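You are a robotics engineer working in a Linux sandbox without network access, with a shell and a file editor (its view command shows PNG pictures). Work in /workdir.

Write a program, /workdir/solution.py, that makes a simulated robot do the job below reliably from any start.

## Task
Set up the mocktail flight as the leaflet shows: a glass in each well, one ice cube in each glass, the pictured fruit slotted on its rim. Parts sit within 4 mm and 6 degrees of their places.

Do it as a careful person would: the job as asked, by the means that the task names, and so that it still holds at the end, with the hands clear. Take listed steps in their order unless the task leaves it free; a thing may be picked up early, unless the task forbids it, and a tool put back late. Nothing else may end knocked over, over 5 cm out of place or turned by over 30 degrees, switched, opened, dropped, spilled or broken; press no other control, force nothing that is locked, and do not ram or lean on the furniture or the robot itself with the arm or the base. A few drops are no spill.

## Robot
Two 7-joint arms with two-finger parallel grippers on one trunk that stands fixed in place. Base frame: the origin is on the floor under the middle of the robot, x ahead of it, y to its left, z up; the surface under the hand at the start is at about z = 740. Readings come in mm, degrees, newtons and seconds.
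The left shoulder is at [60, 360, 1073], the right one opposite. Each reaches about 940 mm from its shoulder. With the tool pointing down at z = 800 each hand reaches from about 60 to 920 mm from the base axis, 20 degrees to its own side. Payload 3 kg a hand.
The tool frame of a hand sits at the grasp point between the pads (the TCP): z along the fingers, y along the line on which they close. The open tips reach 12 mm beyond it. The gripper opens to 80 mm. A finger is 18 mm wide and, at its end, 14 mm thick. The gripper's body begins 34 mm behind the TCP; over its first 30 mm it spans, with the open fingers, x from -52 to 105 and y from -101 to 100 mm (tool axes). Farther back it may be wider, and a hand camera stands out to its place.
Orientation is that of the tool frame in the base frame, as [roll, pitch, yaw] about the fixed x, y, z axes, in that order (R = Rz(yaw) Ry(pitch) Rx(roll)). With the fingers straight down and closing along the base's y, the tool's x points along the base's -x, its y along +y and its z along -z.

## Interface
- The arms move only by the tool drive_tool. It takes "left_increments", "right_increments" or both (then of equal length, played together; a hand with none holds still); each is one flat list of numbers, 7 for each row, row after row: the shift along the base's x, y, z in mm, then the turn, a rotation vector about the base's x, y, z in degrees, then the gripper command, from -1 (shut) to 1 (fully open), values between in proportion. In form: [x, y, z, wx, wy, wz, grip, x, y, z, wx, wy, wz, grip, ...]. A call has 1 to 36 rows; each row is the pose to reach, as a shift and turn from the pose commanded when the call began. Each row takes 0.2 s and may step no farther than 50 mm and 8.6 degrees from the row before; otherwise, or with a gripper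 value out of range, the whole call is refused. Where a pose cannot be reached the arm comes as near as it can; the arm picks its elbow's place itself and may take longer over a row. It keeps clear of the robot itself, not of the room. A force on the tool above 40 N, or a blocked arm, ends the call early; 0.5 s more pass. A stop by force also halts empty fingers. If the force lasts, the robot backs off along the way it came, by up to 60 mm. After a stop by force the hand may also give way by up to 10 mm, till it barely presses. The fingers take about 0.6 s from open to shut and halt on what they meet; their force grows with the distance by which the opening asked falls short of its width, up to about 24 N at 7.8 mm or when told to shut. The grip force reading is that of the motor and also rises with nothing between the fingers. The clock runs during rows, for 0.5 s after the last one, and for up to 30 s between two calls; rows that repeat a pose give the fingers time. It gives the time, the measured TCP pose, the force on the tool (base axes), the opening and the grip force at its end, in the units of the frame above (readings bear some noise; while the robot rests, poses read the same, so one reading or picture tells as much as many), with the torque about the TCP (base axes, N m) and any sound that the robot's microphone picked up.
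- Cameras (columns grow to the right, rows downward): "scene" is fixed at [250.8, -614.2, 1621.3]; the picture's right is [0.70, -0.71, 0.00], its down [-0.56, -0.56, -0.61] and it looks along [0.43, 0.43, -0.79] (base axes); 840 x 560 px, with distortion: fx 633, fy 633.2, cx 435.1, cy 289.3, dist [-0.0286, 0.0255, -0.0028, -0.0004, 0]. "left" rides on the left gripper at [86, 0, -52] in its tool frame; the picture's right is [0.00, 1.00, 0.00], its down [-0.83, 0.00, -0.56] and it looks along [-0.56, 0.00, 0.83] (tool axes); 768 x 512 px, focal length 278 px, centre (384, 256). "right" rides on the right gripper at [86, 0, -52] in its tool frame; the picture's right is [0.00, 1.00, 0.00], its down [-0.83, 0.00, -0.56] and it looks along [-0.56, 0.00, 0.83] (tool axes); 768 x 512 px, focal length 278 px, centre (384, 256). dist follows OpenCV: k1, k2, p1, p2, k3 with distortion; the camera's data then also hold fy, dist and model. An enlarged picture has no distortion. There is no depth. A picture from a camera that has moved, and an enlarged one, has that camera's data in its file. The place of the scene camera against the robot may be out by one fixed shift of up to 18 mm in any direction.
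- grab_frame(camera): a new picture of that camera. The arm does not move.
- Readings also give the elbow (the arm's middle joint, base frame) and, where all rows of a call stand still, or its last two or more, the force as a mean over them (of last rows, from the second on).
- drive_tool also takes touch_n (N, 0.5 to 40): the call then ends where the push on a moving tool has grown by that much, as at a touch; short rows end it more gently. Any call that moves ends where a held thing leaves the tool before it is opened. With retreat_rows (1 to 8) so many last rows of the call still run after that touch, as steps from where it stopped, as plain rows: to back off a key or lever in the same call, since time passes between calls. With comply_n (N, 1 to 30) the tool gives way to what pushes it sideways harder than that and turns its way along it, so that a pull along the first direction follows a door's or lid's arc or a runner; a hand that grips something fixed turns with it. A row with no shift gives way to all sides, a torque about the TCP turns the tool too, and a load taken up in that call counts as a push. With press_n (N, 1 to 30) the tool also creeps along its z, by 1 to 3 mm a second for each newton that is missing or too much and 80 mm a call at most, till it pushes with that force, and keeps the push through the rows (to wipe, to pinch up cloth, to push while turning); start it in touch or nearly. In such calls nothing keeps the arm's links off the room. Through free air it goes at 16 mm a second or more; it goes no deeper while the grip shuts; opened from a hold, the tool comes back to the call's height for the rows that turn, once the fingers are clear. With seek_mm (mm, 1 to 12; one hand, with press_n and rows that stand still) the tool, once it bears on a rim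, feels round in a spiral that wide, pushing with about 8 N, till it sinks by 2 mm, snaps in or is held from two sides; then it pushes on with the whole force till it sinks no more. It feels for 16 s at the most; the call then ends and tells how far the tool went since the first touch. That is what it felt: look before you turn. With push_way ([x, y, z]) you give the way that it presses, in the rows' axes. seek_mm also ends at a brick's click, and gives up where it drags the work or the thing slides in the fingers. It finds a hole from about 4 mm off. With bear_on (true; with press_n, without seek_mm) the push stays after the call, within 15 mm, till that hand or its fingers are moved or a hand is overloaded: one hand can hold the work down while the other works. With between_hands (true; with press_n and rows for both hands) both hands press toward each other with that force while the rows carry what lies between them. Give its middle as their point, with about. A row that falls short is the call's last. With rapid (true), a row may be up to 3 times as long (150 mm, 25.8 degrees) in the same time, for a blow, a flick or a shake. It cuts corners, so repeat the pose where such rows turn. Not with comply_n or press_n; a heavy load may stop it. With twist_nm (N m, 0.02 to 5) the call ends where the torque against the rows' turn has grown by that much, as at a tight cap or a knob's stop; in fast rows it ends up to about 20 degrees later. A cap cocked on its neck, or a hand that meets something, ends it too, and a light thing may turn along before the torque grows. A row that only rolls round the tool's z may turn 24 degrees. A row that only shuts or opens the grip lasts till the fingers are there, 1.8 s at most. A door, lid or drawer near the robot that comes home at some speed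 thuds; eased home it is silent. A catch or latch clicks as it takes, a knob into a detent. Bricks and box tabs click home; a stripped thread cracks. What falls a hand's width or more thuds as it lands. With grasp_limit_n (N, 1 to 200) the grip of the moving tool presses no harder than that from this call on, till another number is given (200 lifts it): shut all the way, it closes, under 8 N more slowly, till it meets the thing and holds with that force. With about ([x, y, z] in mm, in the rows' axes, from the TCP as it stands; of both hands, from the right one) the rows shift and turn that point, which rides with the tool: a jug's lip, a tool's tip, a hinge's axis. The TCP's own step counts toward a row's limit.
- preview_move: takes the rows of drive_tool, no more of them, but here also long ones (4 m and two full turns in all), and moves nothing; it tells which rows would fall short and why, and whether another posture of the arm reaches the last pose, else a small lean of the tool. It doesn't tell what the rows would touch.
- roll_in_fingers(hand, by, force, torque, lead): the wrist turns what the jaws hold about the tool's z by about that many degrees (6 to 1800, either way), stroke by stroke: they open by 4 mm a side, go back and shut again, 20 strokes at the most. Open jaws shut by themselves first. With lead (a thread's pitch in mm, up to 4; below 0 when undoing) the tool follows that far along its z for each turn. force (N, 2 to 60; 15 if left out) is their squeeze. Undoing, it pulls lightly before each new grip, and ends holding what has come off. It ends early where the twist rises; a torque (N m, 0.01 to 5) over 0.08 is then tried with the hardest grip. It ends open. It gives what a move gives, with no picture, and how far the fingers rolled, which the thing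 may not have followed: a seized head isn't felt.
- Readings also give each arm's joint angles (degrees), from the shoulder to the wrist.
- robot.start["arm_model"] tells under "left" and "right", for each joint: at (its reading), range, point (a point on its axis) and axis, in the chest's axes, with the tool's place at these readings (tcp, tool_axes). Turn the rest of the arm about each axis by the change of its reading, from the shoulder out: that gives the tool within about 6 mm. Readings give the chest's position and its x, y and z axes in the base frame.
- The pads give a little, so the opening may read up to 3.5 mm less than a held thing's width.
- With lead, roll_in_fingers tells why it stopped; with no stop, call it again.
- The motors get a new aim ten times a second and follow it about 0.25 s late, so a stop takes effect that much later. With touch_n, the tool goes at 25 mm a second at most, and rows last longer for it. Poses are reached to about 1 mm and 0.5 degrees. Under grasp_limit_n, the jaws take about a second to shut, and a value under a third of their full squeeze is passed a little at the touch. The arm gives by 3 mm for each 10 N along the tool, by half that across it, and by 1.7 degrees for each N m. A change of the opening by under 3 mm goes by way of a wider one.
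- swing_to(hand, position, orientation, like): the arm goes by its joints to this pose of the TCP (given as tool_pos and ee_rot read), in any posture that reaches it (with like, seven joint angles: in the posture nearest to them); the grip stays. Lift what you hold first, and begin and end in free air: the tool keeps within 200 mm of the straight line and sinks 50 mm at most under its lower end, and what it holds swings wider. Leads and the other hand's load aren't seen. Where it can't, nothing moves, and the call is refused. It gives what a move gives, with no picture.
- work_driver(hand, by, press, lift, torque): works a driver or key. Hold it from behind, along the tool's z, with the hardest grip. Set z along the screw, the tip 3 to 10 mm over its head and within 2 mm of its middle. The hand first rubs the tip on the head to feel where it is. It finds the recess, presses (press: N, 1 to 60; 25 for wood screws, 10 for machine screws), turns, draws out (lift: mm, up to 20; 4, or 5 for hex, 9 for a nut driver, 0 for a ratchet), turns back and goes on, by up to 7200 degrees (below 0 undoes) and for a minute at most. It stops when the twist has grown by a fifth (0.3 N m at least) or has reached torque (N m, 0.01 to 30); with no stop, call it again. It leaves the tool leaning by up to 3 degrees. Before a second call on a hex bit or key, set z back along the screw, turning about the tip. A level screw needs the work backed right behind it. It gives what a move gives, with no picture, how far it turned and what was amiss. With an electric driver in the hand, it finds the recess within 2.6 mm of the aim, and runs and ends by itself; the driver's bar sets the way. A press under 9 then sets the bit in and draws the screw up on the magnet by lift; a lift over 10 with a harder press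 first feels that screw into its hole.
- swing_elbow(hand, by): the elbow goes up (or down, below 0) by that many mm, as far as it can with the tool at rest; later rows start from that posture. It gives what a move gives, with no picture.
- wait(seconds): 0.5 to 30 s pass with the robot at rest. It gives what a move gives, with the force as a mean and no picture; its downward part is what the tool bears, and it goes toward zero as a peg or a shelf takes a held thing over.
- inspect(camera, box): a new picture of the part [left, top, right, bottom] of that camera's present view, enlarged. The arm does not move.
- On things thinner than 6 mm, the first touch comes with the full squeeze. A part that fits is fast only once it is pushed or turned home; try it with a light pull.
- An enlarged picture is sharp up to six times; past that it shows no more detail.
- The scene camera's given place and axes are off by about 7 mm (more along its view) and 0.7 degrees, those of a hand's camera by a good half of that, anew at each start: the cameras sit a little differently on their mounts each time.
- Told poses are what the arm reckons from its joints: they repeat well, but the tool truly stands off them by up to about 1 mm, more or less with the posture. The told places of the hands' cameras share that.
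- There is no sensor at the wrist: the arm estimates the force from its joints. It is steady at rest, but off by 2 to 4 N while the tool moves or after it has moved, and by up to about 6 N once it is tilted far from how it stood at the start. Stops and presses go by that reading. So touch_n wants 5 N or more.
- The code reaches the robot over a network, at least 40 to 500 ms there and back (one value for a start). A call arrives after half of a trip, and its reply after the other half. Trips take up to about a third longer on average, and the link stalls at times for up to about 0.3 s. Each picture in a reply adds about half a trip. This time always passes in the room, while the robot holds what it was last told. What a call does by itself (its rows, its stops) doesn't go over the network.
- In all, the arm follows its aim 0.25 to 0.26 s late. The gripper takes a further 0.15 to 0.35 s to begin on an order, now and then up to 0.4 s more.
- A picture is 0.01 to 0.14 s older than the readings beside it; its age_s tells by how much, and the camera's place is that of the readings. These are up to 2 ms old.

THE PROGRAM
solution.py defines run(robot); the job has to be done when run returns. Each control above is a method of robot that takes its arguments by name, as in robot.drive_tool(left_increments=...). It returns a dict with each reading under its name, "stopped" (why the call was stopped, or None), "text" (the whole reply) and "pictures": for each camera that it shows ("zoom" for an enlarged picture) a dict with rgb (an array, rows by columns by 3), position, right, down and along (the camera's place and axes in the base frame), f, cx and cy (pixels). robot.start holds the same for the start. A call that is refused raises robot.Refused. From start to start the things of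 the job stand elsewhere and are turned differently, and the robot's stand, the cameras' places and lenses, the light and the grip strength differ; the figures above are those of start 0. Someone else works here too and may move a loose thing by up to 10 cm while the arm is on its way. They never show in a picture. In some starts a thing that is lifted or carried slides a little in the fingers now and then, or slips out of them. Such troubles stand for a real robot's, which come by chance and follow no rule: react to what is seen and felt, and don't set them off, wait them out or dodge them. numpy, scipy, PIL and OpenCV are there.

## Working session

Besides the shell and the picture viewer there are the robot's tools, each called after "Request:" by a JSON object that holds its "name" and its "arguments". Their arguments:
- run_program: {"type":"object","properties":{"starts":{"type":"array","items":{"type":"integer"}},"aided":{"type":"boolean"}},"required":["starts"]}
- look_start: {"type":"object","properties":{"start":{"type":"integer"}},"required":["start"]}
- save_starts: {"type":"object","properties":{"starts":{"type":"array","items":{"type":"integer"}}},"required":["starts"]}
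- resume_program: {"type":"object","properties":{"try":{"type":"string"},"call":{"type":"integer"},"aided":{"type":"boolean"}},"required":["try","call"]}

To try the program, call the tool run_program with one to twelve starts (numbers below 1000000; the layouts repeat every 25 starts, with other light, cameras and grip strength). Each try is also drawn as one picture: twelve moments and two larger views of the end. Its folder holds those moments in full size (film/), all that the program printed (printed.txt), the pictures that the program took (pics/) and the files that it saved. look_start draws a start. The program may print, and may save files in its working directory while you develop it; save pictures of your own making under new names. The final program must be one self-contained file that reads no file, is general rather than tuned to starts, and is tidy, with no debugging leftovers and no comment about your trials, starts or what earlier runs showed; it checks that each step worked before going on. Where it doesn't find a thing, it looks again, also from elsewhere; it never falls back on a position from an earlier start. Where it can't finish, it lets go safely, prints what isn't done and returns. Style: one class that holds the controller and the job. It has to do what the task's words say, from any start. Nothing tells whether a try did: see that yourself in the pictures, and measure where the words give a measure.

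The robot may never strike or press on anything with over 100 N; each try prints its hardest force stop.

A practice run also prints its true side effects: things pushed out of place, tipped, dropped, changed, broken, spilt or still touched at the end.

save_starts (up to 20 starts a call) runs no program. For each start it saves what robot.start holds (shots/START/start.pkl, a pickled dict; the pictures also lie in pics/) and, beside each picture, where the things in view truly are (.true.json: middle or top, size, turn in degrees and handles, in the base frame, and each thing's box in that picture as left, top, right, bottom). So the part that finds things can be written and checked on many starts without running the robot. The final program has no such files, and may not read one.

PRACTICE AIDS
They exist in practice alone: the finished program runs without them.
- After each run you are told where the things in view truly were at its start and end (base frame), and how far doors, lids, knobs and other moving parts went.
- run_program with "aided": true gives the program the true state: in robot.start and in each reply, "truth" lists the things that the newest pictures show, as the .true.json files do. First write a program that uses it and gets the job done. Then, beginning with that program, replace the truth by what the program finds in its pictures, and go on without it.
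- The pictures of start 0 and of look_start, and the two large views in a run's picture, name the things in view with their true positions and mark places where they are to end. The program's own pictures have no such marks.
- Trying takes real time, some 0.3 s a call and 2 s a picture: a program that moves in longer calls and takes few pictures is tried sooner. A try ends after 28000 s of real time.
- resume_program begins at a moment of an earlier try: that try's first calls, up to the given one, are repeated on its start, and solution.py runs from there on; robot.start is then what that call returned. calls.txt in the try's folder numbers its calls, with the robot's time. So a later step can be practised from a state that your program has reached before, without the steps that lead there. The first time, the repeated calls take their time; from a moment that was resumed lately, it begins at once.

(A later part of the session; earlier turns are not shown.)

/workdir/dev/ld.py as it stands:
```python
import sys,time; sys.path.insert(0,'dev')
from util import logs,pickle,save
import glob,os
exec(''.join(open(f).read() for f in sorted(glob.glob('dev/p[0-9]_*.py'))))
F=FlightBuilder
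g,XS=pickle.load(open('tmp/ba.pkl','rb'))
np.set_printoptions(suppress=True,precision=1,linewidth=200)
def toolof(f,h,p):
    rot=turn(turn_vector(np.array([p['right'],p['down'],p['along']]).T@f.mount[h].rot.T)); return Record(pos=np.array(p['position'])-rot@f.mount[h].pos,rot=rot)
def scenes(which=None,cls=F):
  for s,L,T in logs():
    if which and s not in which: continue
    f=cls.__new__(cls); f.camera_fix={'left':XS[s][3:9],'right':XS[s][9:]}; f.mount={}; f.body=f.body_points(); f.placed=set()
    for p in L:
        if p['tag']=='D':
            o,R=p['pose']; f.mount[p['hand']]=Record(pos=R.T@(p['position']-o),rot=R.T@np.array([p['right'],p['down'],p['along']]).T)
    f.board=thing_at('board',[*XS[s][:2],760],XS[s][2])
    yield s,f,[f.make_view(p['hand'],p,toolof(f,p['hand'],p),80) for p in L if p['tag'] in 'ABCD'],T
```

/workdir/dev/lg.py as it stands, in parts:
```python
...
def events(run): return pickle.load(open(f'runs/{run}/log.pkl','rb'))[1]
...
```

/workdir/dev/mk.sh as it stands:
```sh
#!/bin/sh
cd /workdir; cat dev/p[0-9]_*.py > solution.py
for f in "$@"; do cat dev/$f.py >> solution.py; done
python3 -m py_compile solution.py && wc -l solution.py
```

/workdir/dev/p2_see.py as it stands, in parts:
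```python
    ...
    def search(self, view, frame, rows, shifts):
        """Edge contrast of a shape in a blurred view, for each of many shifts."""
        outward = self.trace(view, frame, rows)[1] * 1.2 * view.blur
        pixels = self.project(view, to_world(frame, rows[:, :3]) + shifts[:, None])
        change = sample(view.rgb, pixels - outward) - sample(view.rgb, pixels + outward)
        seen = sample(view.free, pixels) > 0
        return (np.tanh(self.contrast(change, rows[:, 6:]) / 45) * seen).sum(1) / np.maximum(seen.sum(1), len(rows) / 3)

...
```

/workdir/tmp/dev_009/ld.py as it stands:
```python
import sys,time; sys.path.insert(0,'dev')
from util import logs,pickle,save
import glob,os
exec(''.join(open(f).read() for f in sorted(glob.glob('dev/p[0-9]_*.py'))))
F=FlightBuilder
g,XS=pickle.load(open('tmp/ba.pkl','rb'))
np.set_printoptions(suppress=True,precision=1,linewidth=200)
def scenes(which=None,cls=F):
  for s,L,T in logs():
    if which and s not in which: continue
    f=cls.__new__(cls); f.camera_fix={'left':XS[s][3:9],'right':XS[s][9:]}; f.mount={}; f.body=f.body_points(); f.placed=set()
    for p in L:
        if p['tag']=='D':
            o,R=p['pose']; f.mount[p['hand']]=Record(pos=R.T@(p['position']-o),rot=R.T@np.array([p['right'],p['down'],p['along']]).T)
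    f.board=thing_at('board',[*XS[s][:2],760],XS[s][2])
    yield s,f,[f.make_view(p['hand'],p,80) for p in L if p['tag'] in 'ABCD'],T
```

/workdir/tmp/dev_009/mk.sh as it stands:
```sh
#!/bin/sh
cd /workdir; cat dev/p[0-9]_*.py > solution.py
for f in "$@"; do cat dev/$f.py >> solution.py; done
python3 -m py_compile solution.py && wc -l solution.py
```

View /workdir/runs/027_start83/film.png

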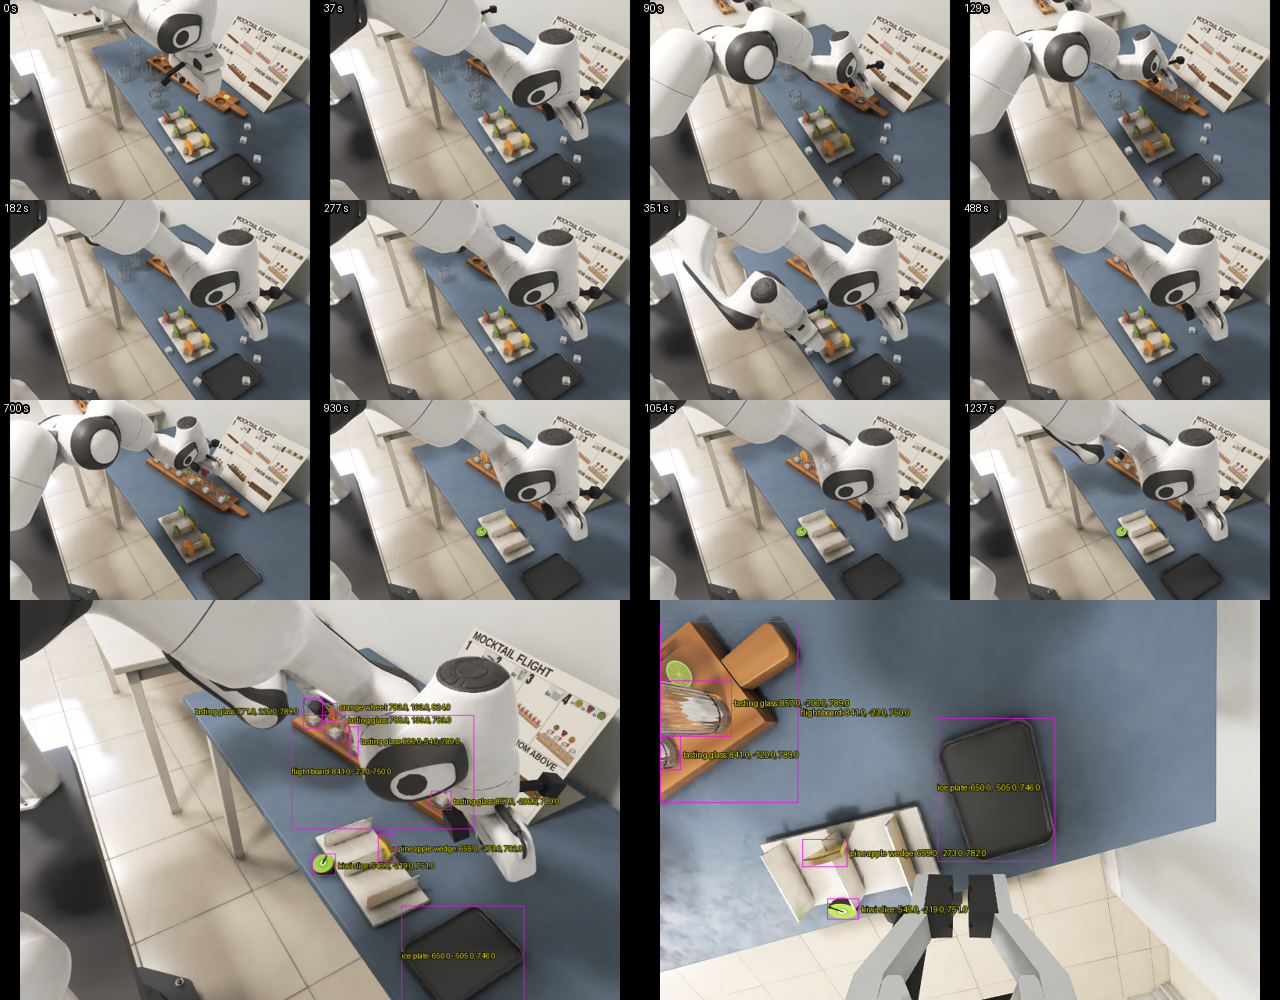

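```bash
cd /workdir; cat runs/027_start100/printed.txt; echo; cat runs/027_start83/printed.txt; grep -n -B6 -A6 '!89\|!475' runs/027_start83/dbg.txt | cut -c1-220; python3 - <<'E'
exec(open('dev/lg.py').read())
for run,ns in (('027_start100',range(66,76)),('027_start83',list(range(86,92))+list(range(471,478)))):
    for n,h,kw,o in events(run):
        if n in ns: print(run,n,h,kw,o['time_s'],o[h+'_tool_pos'],o[h+'_grip_width'],o[h+'_grip_force'],o[h+'_contact_force'])
E
```

```text
glass for well 3: the glass slipped out of the fingers
glass for well 6: none is to be seen
glass for well 6: none is to be seen
glass for well 6: none is to be seen
glass for well 6: none is to be seen
cube for well 4: the cube is not where it was
Traceback (most recent call last):
  File "solution.py", line 1626, in run
    f.build()
    ~~~~~~~^^
  File "solution.py", line 1517, in build
    self.attempt(f"{kind} for well {index + 1}", self.serve, kind, index)
    ~~~~~~~~~~~~^^^^^^^^^^^^^^^^^^^^^^^^^^^^^^^^^^^^^^^^^^^^^^^^^^^^^^^^^
  File "solution.py", line 1411, in attempt
    self.recover()
    ~~~~~~~~~~~~^^
  File "solution.py", line 1616, in recover
    if s.troubles > s.CAP: raise KeyError("too many troubles")
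                           ^^^^^^^^^^^^^^^^^^^^^^^^^^^^^^^^^^^
KeyError: 'too many troubles'


glass for well 4: the glass slipped out of the fingers
cube for well 3: the fingers missed the cube
kiwi for well 4: the kiwi slipped out of the fingers
kiwi for well 4: none is to be seen
kiwi for well 4: none is to be seen
kiwi for well 4: none is to be seen
Traceback (most recent call last):
  File "solution.py", line 1626, in run
    f.build()
    ~~~~~~~^^
  File "solution.py", line 1517, in build
    self.attempt(f"{kind} for well {index + 1}", self.serve, kind, index)
    ~~~~~~~~~~~~^^^^^^^^^^^^^^^^^^^^^^^^^^^^^^^^^^^^^^^^^^^^^^^^^^^^^^^^^
  File "solution.py", line 1411, in attempt
    self.recover()
    ~~~~~~~~~~~~^^
  File "solution.py", line 1616, in recover
    if s.troubles > s.CAP: raise KeyError("too many troubles")
                           ^^^^^^^^^^^^^^^^^^^^^^^^^^^^^^^^^^^
KeyError: 'too many troubles'

41-  81 check_board board q0.87 s0.42 [833.6  13.6 760.9] y101.2 l0.0 moved[ 0.  0. -0.]
42-  81 check_board board q0.87 s0.42 [833.6  13.6 760.9] y101.2 l0.0 moved[ 0.  0. -0.]
43-  81 SITS glass 2 d[-0.7  0.7 -0.4] a-0.0 q0.96
44-81 t163 PICK_UP glass [665. 273. 815.] left h-18 t29 rise-4 c0.0
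45-  84 spot glass q1.00 s1.00 [665.7 273.2 816.2] y-0.2 l0.0 moved[0.9 0.1 1.2]
46-  w51.5 q[  -5.   34.   11.  129.   -7.  -10. -188.]
47:  !89 left [665.3, 273.9, 848.0] w36.5 stopped in row 5 (left hand): the held thing left the tool; the commanded pose is now the measured one []
48-** glass for well 4: the glass slipped out of the fingers
49-116 SURVEY board[833.  14.] y101 q0.94 glass3 cube6 fruit6 placed3 rack1 tray1 leaf1
50-  118 check_board board q0.95 s0.51 [833.8  13.5 760.3] y101.2 l0.0 moved[ 0.5 -0.9  0.3]
51-  118 check_board board q0.95 s0.51 [833.8  13.4 760.3] y101.2 l0.0 moved[ 0.5 -0.9  0.3]
52-  118 inspect_place glass q0.40 s1.00 [802.5  58.2 826.4] y11.2 l0.0 moved[-4.1  5.3 -0.8]
53-  118 check_board board q0.95 s0.51 [833.8  13.5 760.3] y101.2 l0.0 moved[-0. -0.  0.]
--
340-  467 check_board board q0.87 s0.45 [833.9  13.7 760.6] y101.2 l0.0 moved[ 0. -0.  0.]
341-  467 place_shown glass q0.96 s0.90 [787.9 139.8 828.7] y11.2 l0.0 moved[-1.6  0.3  1.1]
342-  467 SITS orange 4 d[0.2 0.9 0.8] a-0.2 q0.96
343-467 t851 PICK_UP kiwi [ 583. -268.  788.] left h-3 t29 rise5 c0.1
344-  469 spot kiwi q0.98 s1.00 [ 583.4 -267.8  787.9] y-3.6 l0.0 moved[ 0.1 -0.1 -0.1]
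345-  w42.6 q[  50.   64.    5.   63.  -42.   39. -102.]
346:  !475 left [679.7, -117.7, 896.1] w33.0 stopped in row 13 (left hand): the held thing left the tool; the commanded pose is now the measured one ['heard: thud']
347-** kiwi for well 4: the kiwi slipped out of the fingers
348-501 SURVEY board[834.  14.] y101 q0.80 glass0 cube0 fruit1 placed16 rack1 tray1 leaf1
349-523 SURVEY board[834.  14.] y101 q0.80 glass0 cube0 fruit1 placed16 rack1 tray1 leaf1
350-  525 check_board board q0.84 s0.58 [833.6  13.7 760.5] y101.2 l0.0 moved[-0.1 -0.4  0.5]
351-  525 check_board board q0.84 s0.58 [833.6  13.7 760.5] y101.2 l0.0 moved[-0.1 -0.4  0.5]
352-  525 inspect_place kiwi q0.66 s1.00 [808.6  76.7 828. ] y25.4 l0.0 moved[6.7 0.5 0.4]
027_start100 66 right {} 140.0 [668.7, 209.9, 855.1] 65.1 0.0 [2.6, 0.7, -2.0]
027_start100 67 right {} 141.2 [669.7, 210.8, 835.0] 65.1 0.1 [1.4, -1.0, 0.2]
027_start100 68 right {'touch_n': 9} 142.8 [669.8, 210.7, 811.3] 65.1 0.1 [2.3, -0.4, 0.3]
027_start100 69 right {'grasp_limit_n': 12} 145.8 [669.8, 210.7, 811.4] 51.1 12.3 [1.1, 1.0, 0.1]
027_start100 70 right {} 147.4 [669.9, 210.8, 847.3] 51.1 11.6 [1.1, -0.7, -3.4]
027_start100 71 right {} 151.1 [804.7, -20.9, 912.0] 26.0 0.0 [1.5, 0.7, -1.0]
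027_start100 72 right {} 153.2 [803.7, -18.4, 911.6] 0.0 5.0 [2.6, 1.4, -0.9]
027_start100 74 right {} 154.6 [803.6, -18.5, 939.8] 0.0 5.6 [-0.9, -0.2, -3.2]
027_start100 75 left {} 155.4 [680.0, 459.6, 969.7] 6.2 0.1 [1.4, 0.0, 0.8]
027_start83 86 left {} 175.0 [665.6, 273.1, 836.3] 65.0 0.1 [-1.2, -0.6, 3.0]
027_start83 87 left {'touch_n': 9} 176.6 [665.7, 272.7, 811.8] 65.0 0.0 [-1.6, -0.3, 2.1]
027_start83 88 left {'grasp_limit_n': 12} 179.8 [665.7, 273.1, 812.1] 51.5 10.2 [-1.1, -1.1, 1.7]
027_start83 89 left {} 181.8 [665.3, 273.9, 848.0] 36.5 0.0 [-2.2, -0.3, 1.9]
027_start83 90 left {} 183.9 [665.3, 274.0, 848.0] 0.0 25.7 [-2.2, -0.3, 1.9]
027_start83 471 left {} 858.9 [583.3, -267.9, 827.4] 56.0 0.0 [-0.7, -1.5, 1.8]
027_start83 472 left {'touch_n': 9} 861.0 [583.4, -267.9, 793.3] 56.0 0.0 [-0.8, -1.2, 1.6]
027_start83 473 left {'grasp_limit_n': 1} 864.3 [583.4, -268.0, 793.5] 42.6 1.9 [-1.0, -1.0, 1.7]
027_start83 474 left {} 865.9 [583.1, -267.5, 828.7] 42.6 2.1 [-0.4, 0.5, -1.1]
027_start83 475 left {} 869.0 [679.7, -117.7, 896.1] 33.0 0.0 [0.3, -0.7, 0.4]
027_start83 476 left {} 871.1 [677.9, -120.3, 895.3] 0.0 0.0 [-0.3, -1.4, -0.4]
```

```bash
cd /workdir; cat dev/sm.py; python3 dev/sm.py 027 2>&1 | cut -c1-260 | head -70
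```

```text
import sys,re,glob,numpy as np
for d in sorted(glob.glob(f'runs/{sys.argv[1]}_*')):
    try: L=open(d+'/dbg.txt').read().split('\n')
    except OSError: continue
    S={}
    for l in L:
        m=re.match(r'\s+(\d+) SITS (\w+) (\d) d\[(.*)\] a(\S+) q(\S+)',l)
        if m: v=np.array(m[4].split(),float); S.setdefault((m[2],m[3]),[]).append((np.hypot(*v[:2]),float(m[5]),float(m[6]),v[2]))
    G=[v[-1][0] for k,v in S.items() if k[0]=='glass']
    print(d[5:],'glass',len(G),'max%.1f'%max(G,default=0),'|',' '.join(k[0][:2]*(k[0]!='cube')+'>'.join('%.1f/%.0f'%x[:2]+'T'*(x[2]<=0) for x in v) for k,v in S.items() if k[0]!='glass'))
    for l in L:
        if l.startswith('  !') or (l.startswith('**') and 'Traceback' not in l): print('     ',l[:130])
027_start100 glass 5 max1.3 | 1.4/-1
        !71 right [804.7, -20.9, 912.0] w26.0 stopped in row 16 (right hand): the held thing left the tool; the commanded pose is now th
      ** glass for well 3: the glass slipped out of the fingers
        !74 right [803.6, -18.5, 939.8] w0.0 None ['heard: crash']
      ** glass for well 6: none is to be seen
      ** glass for well 6: none is to be seen
      ** glass for well 6: none is to be seen
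      ** glass for well 6: none is to be seen
      ** cube for well 4: the cube is not where it was
027_start103 glass 6 max1.8 | 0.5/-0 0.6/0 4.0/-2>0.5/-3 0.0/0 1.6/0 2.7/-5>2.7/0 wa0.6/-0>0.7/-0 li2.2/-0>0.7/-0>0.8/-0 le1.7/-9>0.9/0>1.1/0 or0.7/-0>0.8/-0 ki0.9/0>0.9/0 pi1.0/-0>2.7/-0
      ** glass for well 6: the glass is not where it was
      ** The flight is set up.
027_start104 glass 6 max1.2 | 0.4/0 1.3/-0 0.4/-0 3.7/16>0.4/15>0.4/0 0.5/-0 2.9/-8>3.0/0 wa1.1/-0>1.1/-0 le0.7/-0>0.8/-0 li1.9/0>2.0/0 or0.7/0>0.7/0 ki0.3/1>0.4/1 pi0.4/-1>0.3/-1
      ** glass for well 1: the glass is not where it was
        !268 right [624.9, -401.2, 801.2] w3.8 stopped in row 5 (right hand): the held thing left the tool; the commanded pose is now th
      ** cube for well 3: the cube slipped out of the fingers
        !524 right [856.9, -6.5, 843.8] w39.4 stopped in row 2 (right hand): the held thing left the tool; the commanded pose is now the
      ** The flight is set up.
027_start106 glass 6 max1.0 | 3.7/-9T>0.4/-9>0.1/-0 4.4/-2T>0.7/-1 1.7/-0 0.5/0 0.7/0 0.9/0 wa0.5/-0>0.7/-0 li1.9/0>0.6/0>0.7/0 le0.5/1>0.6/1 ki0.2/-0>0.3/-0 or1.0/1>0.9/1 pi1.5/0>1.5/-0
        !208 left [551.0, -137.4, 820.5] w0.0 stopped in row 3 (left hand): the held thing left the tool; the commanded pose is now the 
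      ** cube for well 5: the cube slipped out of the fingers
        !487 left [615.1, -277.4, 790.8] w53.8 stopped in row 3 (left hand): the held thing left the tool; the commanded pose is now the
      ** The flight is set up.
027_start109 glass 6 max1.6 | 2.2/0 0.6/-0 0.2/-0 0.6/0 1.0/-0 1.0/-0 wa0.7/-0>0.6/-0 le1.6/-1>1.6/-1 li1.1/-1>1.1/-1 or2.6/-0>0.5/-0>0.6/0 ki0.5/-0>0.4/-0 pi0.6/-0>0.6/-0
      ** cube for well 3: the cube is not where it was
      ** The flight is set up.
027_start110 glass 6 max1.6 | 0.3/0 0.3/0 4.0/12T>0.4/12T>0.4/-0T 0.4/-0 0.4/0 0.6/-0 wa1.1/-0>0.9/-0 le2.2/-0>1.8/-0 li1.1/-1>1.1/-1 ki0.1/0>0.1/0 or1.5/-0>1.5/-0 pi0.5/0>0.5/0
      ** The flight is set up.
027_start112 glass 6 max1.8 | 3.4/0 0.3/0 0.2/0 0.5/-0 2.0/35T>2.2/-0T 0.9/-0 wa0.3/0>0.3/0 li2.2/-0>2.1/-0 le1.2/1>1.5/1 ki0.6/-0>0.7/-0 or2.2/-4>0.7/-0>0.5/-0 pi0.7/-1>0.8/-1
      ** glass for well 5: the glass is not where it was
        !417 right [620.3, -361.9, 793.0] w54.4 stopped in row 3 (right hand): the held thing left the tool; the commanded pose is now t
      ** The flight is set up.
027_start114 glass 6 max1.5 | 1.8/-0 0.8/0 2.5/11>2.4/0 0.5/-0 2.0/-2>1.1/-2 1.3/-1 wa0.8/-0>0.8/-0 le2.0/-2>2.0/-2 li2.3/-6>0.2/0>0.1/0 or2.7/0>2.6/0 ki1.0/-0>0.9/-0 pi0.4/-0>0.5/-0
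      ** The flight is set up.
027_start80 glass 6 max1.7 | 0.8/0 4.0/-22>0.6/-22>0.3/-0 0.8/0 2.5/1 0.1/-0 0.9/0 wa0.7/-0>0.7/-0 le2.0/-1>2.0/-1 li2.0/0>2.0/0 or1.6/0>1.6/0 ki0.7/-1>0.6/-1 pi0.4/-0>0.6/-0
      ** The flight is set up.
027_start83 glass 6 max1.6 | 0.7/0 0.4/0 0.9/0 0.2/-0 0.1/0 2.4/-8>2.4/0 wa0.5/-0 le0.3/0 li1.1/-0 or3.1/0>0.9/-0
        !89 left [665.3, 273.9, 848.0] w36.5 stopped in row 5 (left hand): the held thing left the tool; the commanded pose is now the m
      ** glass for well 4: the glass slipped out of the fingers
      ** cube for well 3: the fingers missed the cube
        !475 left [679.7, -117.7, 896.1] w33.0 stopped in row 13 (left hand): the held thing left the tool; the commanded pose is now th
      ** kiwi for well 4: the kiwi slipped out of the fingers
      ** kiwi for well 4: none is to be seen
      ** kiwi for well 4: none is to be seen
      ** kiwi for well 4: none is to be seen
027_start86 glass 6 max1.5 | 1.4/0 4.0/-5>0.6/-5>0.5/0 0.1/0 4.3/0>1.3/0 0.6/-0 2.9/7>3.0/0 wa0.7/0>0.8/0 li1.9/-1>2.0/-1 le2.4/-0>2.4/0 ki1.6/-1>1.6/-1 or2.6/-1>2.6/-1 pi0.6/-0>0.7/-0
        !368 right [646.2, -416.7, 860.0] w3.0 stopped in row 8 (right hand): the held thing left the tool; the commanded pose is now th
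      ** cube for well 6: the cube slipped out of the fingers
      ** The flight is set up.
027_start88 glass 6 max1.3 | 2.3/9>2.3/-0 0.3/0 2.7/-0 0.8/0 0.0/0 0.7/-0 wa0.7/0>0.6/0 li2.0/-1>1.9/-1 le0.3/0>0.3/0 ki1.4/-0>1.4/-0 or2.3/0>2.2/0 pi0.1/-0>0.0/-0
      ** The flight is set up.
```

```bash
cd /workdir; cat > dev/cd.py <<'E'
import sys,re,glob,numpy as np
rows=[]
for d in sorted(sum((glob.glob(f'runs/{a}_*') for a in sys.argv[1:]),[])):
    try: L=open(d+'/dbg.txt').read().split('\n')
    except OSError: continue
    cur=None
    for l in L:
        m=re.search(r'PICK_UP cube .* (left|right) h(\S+) t(\d+) rise(\S+)',l)
        if m: cur=dict(run=d[5:],hand=m[1][0],t=int(m[3]),rise=m[4],load=[])
        if cur is None: continue
        m=re.search(r'load_shown cube q(\S+).* l(\S+) moved\[(.*?)\]',l)
        if m: cur['load'].append((float(m[2]),np.array(m[3].split(),float)))
        m=re.search(r'let go at \[(.*?)\].* w(\S+)',l)
        if m and 'z' not in cur: cur['z']=float(m[1].split()[2]); cur['w']=m[2]
        m=re.match(r'\s+(\d+) SITS cube (\d) d\[(.*)\] a(\S+) q(\S+)',l)
        if m and 'z' in cur:
            v=np.array(m[3].split(),float); cur.update(d=v[:2],a=float(m[4]),T=float(m[5])<=0,n=m[1]); rows.append(cur); cur=None
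print(len(rows),'T',sum(r['T'] for r in rows))
for t in sorted({r['t'] for r in rows}):
    R=[r for r in rows if r['t']==t]; print(t,len(R),'off>2:',sum(np.hypot(*r['d'])>2 for r in R),'T',sum(r['T'] for r in R))
for r in rows:
    if np.hypot(*r['d'])>3 or r['T']: print(r['run'],r['n'],r['hand'],r['t'],r['rise'],r['z'],r['w'],[x[0] for x in r['load']],r['load'][-1][1] if r['load'] else '',r['d'],r['a'],'T'*r['T'])
E
python3 dev/cd.py 022 027
```

```text
134 T 6
0 5 off>2: 1 T 0
6 3 off>2: 1 T 0
12 1 off>2: 1 T 0
24 9 off>2: 5 T 0
29 87 off>2: 23 T 6
34 14 off>2: 4 T 0
38 6 off>2: 2 T 0
42 9 off>2: 1 T 0
022_start77 188 l 24 10 843.6 21.8 []  [ 4.3 -0.2] 0.5 
022_start77 257 r 24 10 842.3 21.8 []  [ 3.1 -0.6] 18.0 
022_start77 288 r 29 10 845.1 21.8 []  [ 2.1 -3.9] -31.9 
022_start78 320 l 34 10 845.2 21.9 []  [ 0.7 -3.8] 0.6 
022_start79 177 l 29 10 845.4 21.8 []  [-3.   0.7] 0.5 
022_start79 426 r 29 10 844.9 21.8 []  [ 3.2 -2.1] 39.7 
022_start81 184 l 29 10 844.4 21.8 []  [-3.7 -0.2] -0.2 
022_start82 408 r 29 10 845.1 21.8 []  [-3.   2.9] -17.8 T
022_start83 169 r 34 10 845.5 21.8 []  [-0.2 -3.7] -23.4 
022_start85 350 l 34 10 845.5 21.7 []  [4.7 0.6] -2.1 
022_start86 206 l 29 10 845.3 21.8 []  [ 1.3 -0.1] 0.4 T
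022_start88 178 l 29 10 843.6 21.8 []  [2.4 2.4] -3.2 
022_start88 237 l 29 10 843.5 21.8 []  [-1.9 -2.9] 4.6 
022_start89 245 r 29 10 843.5 21.8 []  [3.  1.9] -0.3 
022_start89 322 r 24 10 842.1 21.8 []  [ 4.6 -0.1] 2.6 
027_start103 306 l 29 10 844.2 21.8 [0.3, 0.2] [ 0.  -0.1 -0.2] [-3.7 -1.4] -2.0 
027_start104 328 r 24 10 843.4 21.8 [1.0, 0.3] [-0.4  0.1 -4.9] [-3.6  0.7] 15.6 
027_start106 158 l 29 10 844.0 21.8 [0.3, 0.3] [-0.3  0.1 -0.7] [-3.7 -0.4] -9.0 T
027_start106 257 l 29 10 843.5 19.7 [0.8, 0.1] [1.  0.4 2.2] [4.4 0.6] -1.7 T
027_start110 265 l 29 10 844.1 21.8 [0.4, 0.3] [ 0.3 -0.  -0.2] [-0.9 -3.9] 11.9 T
027_start112 185 l 29 10 843.7 21.8 [0.2, 0.1] [ 0.1  0.  -0.7] [3.2 1.1] 0.0 
027_start112 287 r 29 10 844.2 21.8 [1.3, 0.3] [-0.  -0.  -3.5] [-0.7  1.9] 34.9 T
027_start80 202 r 38 10 845.7 21.6 [0.6, 0.3] [ 0.2  0.  -0.3] [ 2.2 -3.3] -21.8 
027_start86 218 l 29 10 845.6 21.8 [0.2, 0.2] [-0.4 -0.1 -0.5] [ 1.4 -3.7] -4.7 
027_start86 300 r 29 10 843.8 21.8 [0.2, 0.2] [ 0.1  0.  -0.4] [-4.3 -0.4] 0.1 
```

```bash
cd /workdir; sed -i 's/    CAP = 5/    CAP = 7/' dev/dbg.py; sh dev/mk.sh dbg
```

```text
1629 solution.py
```

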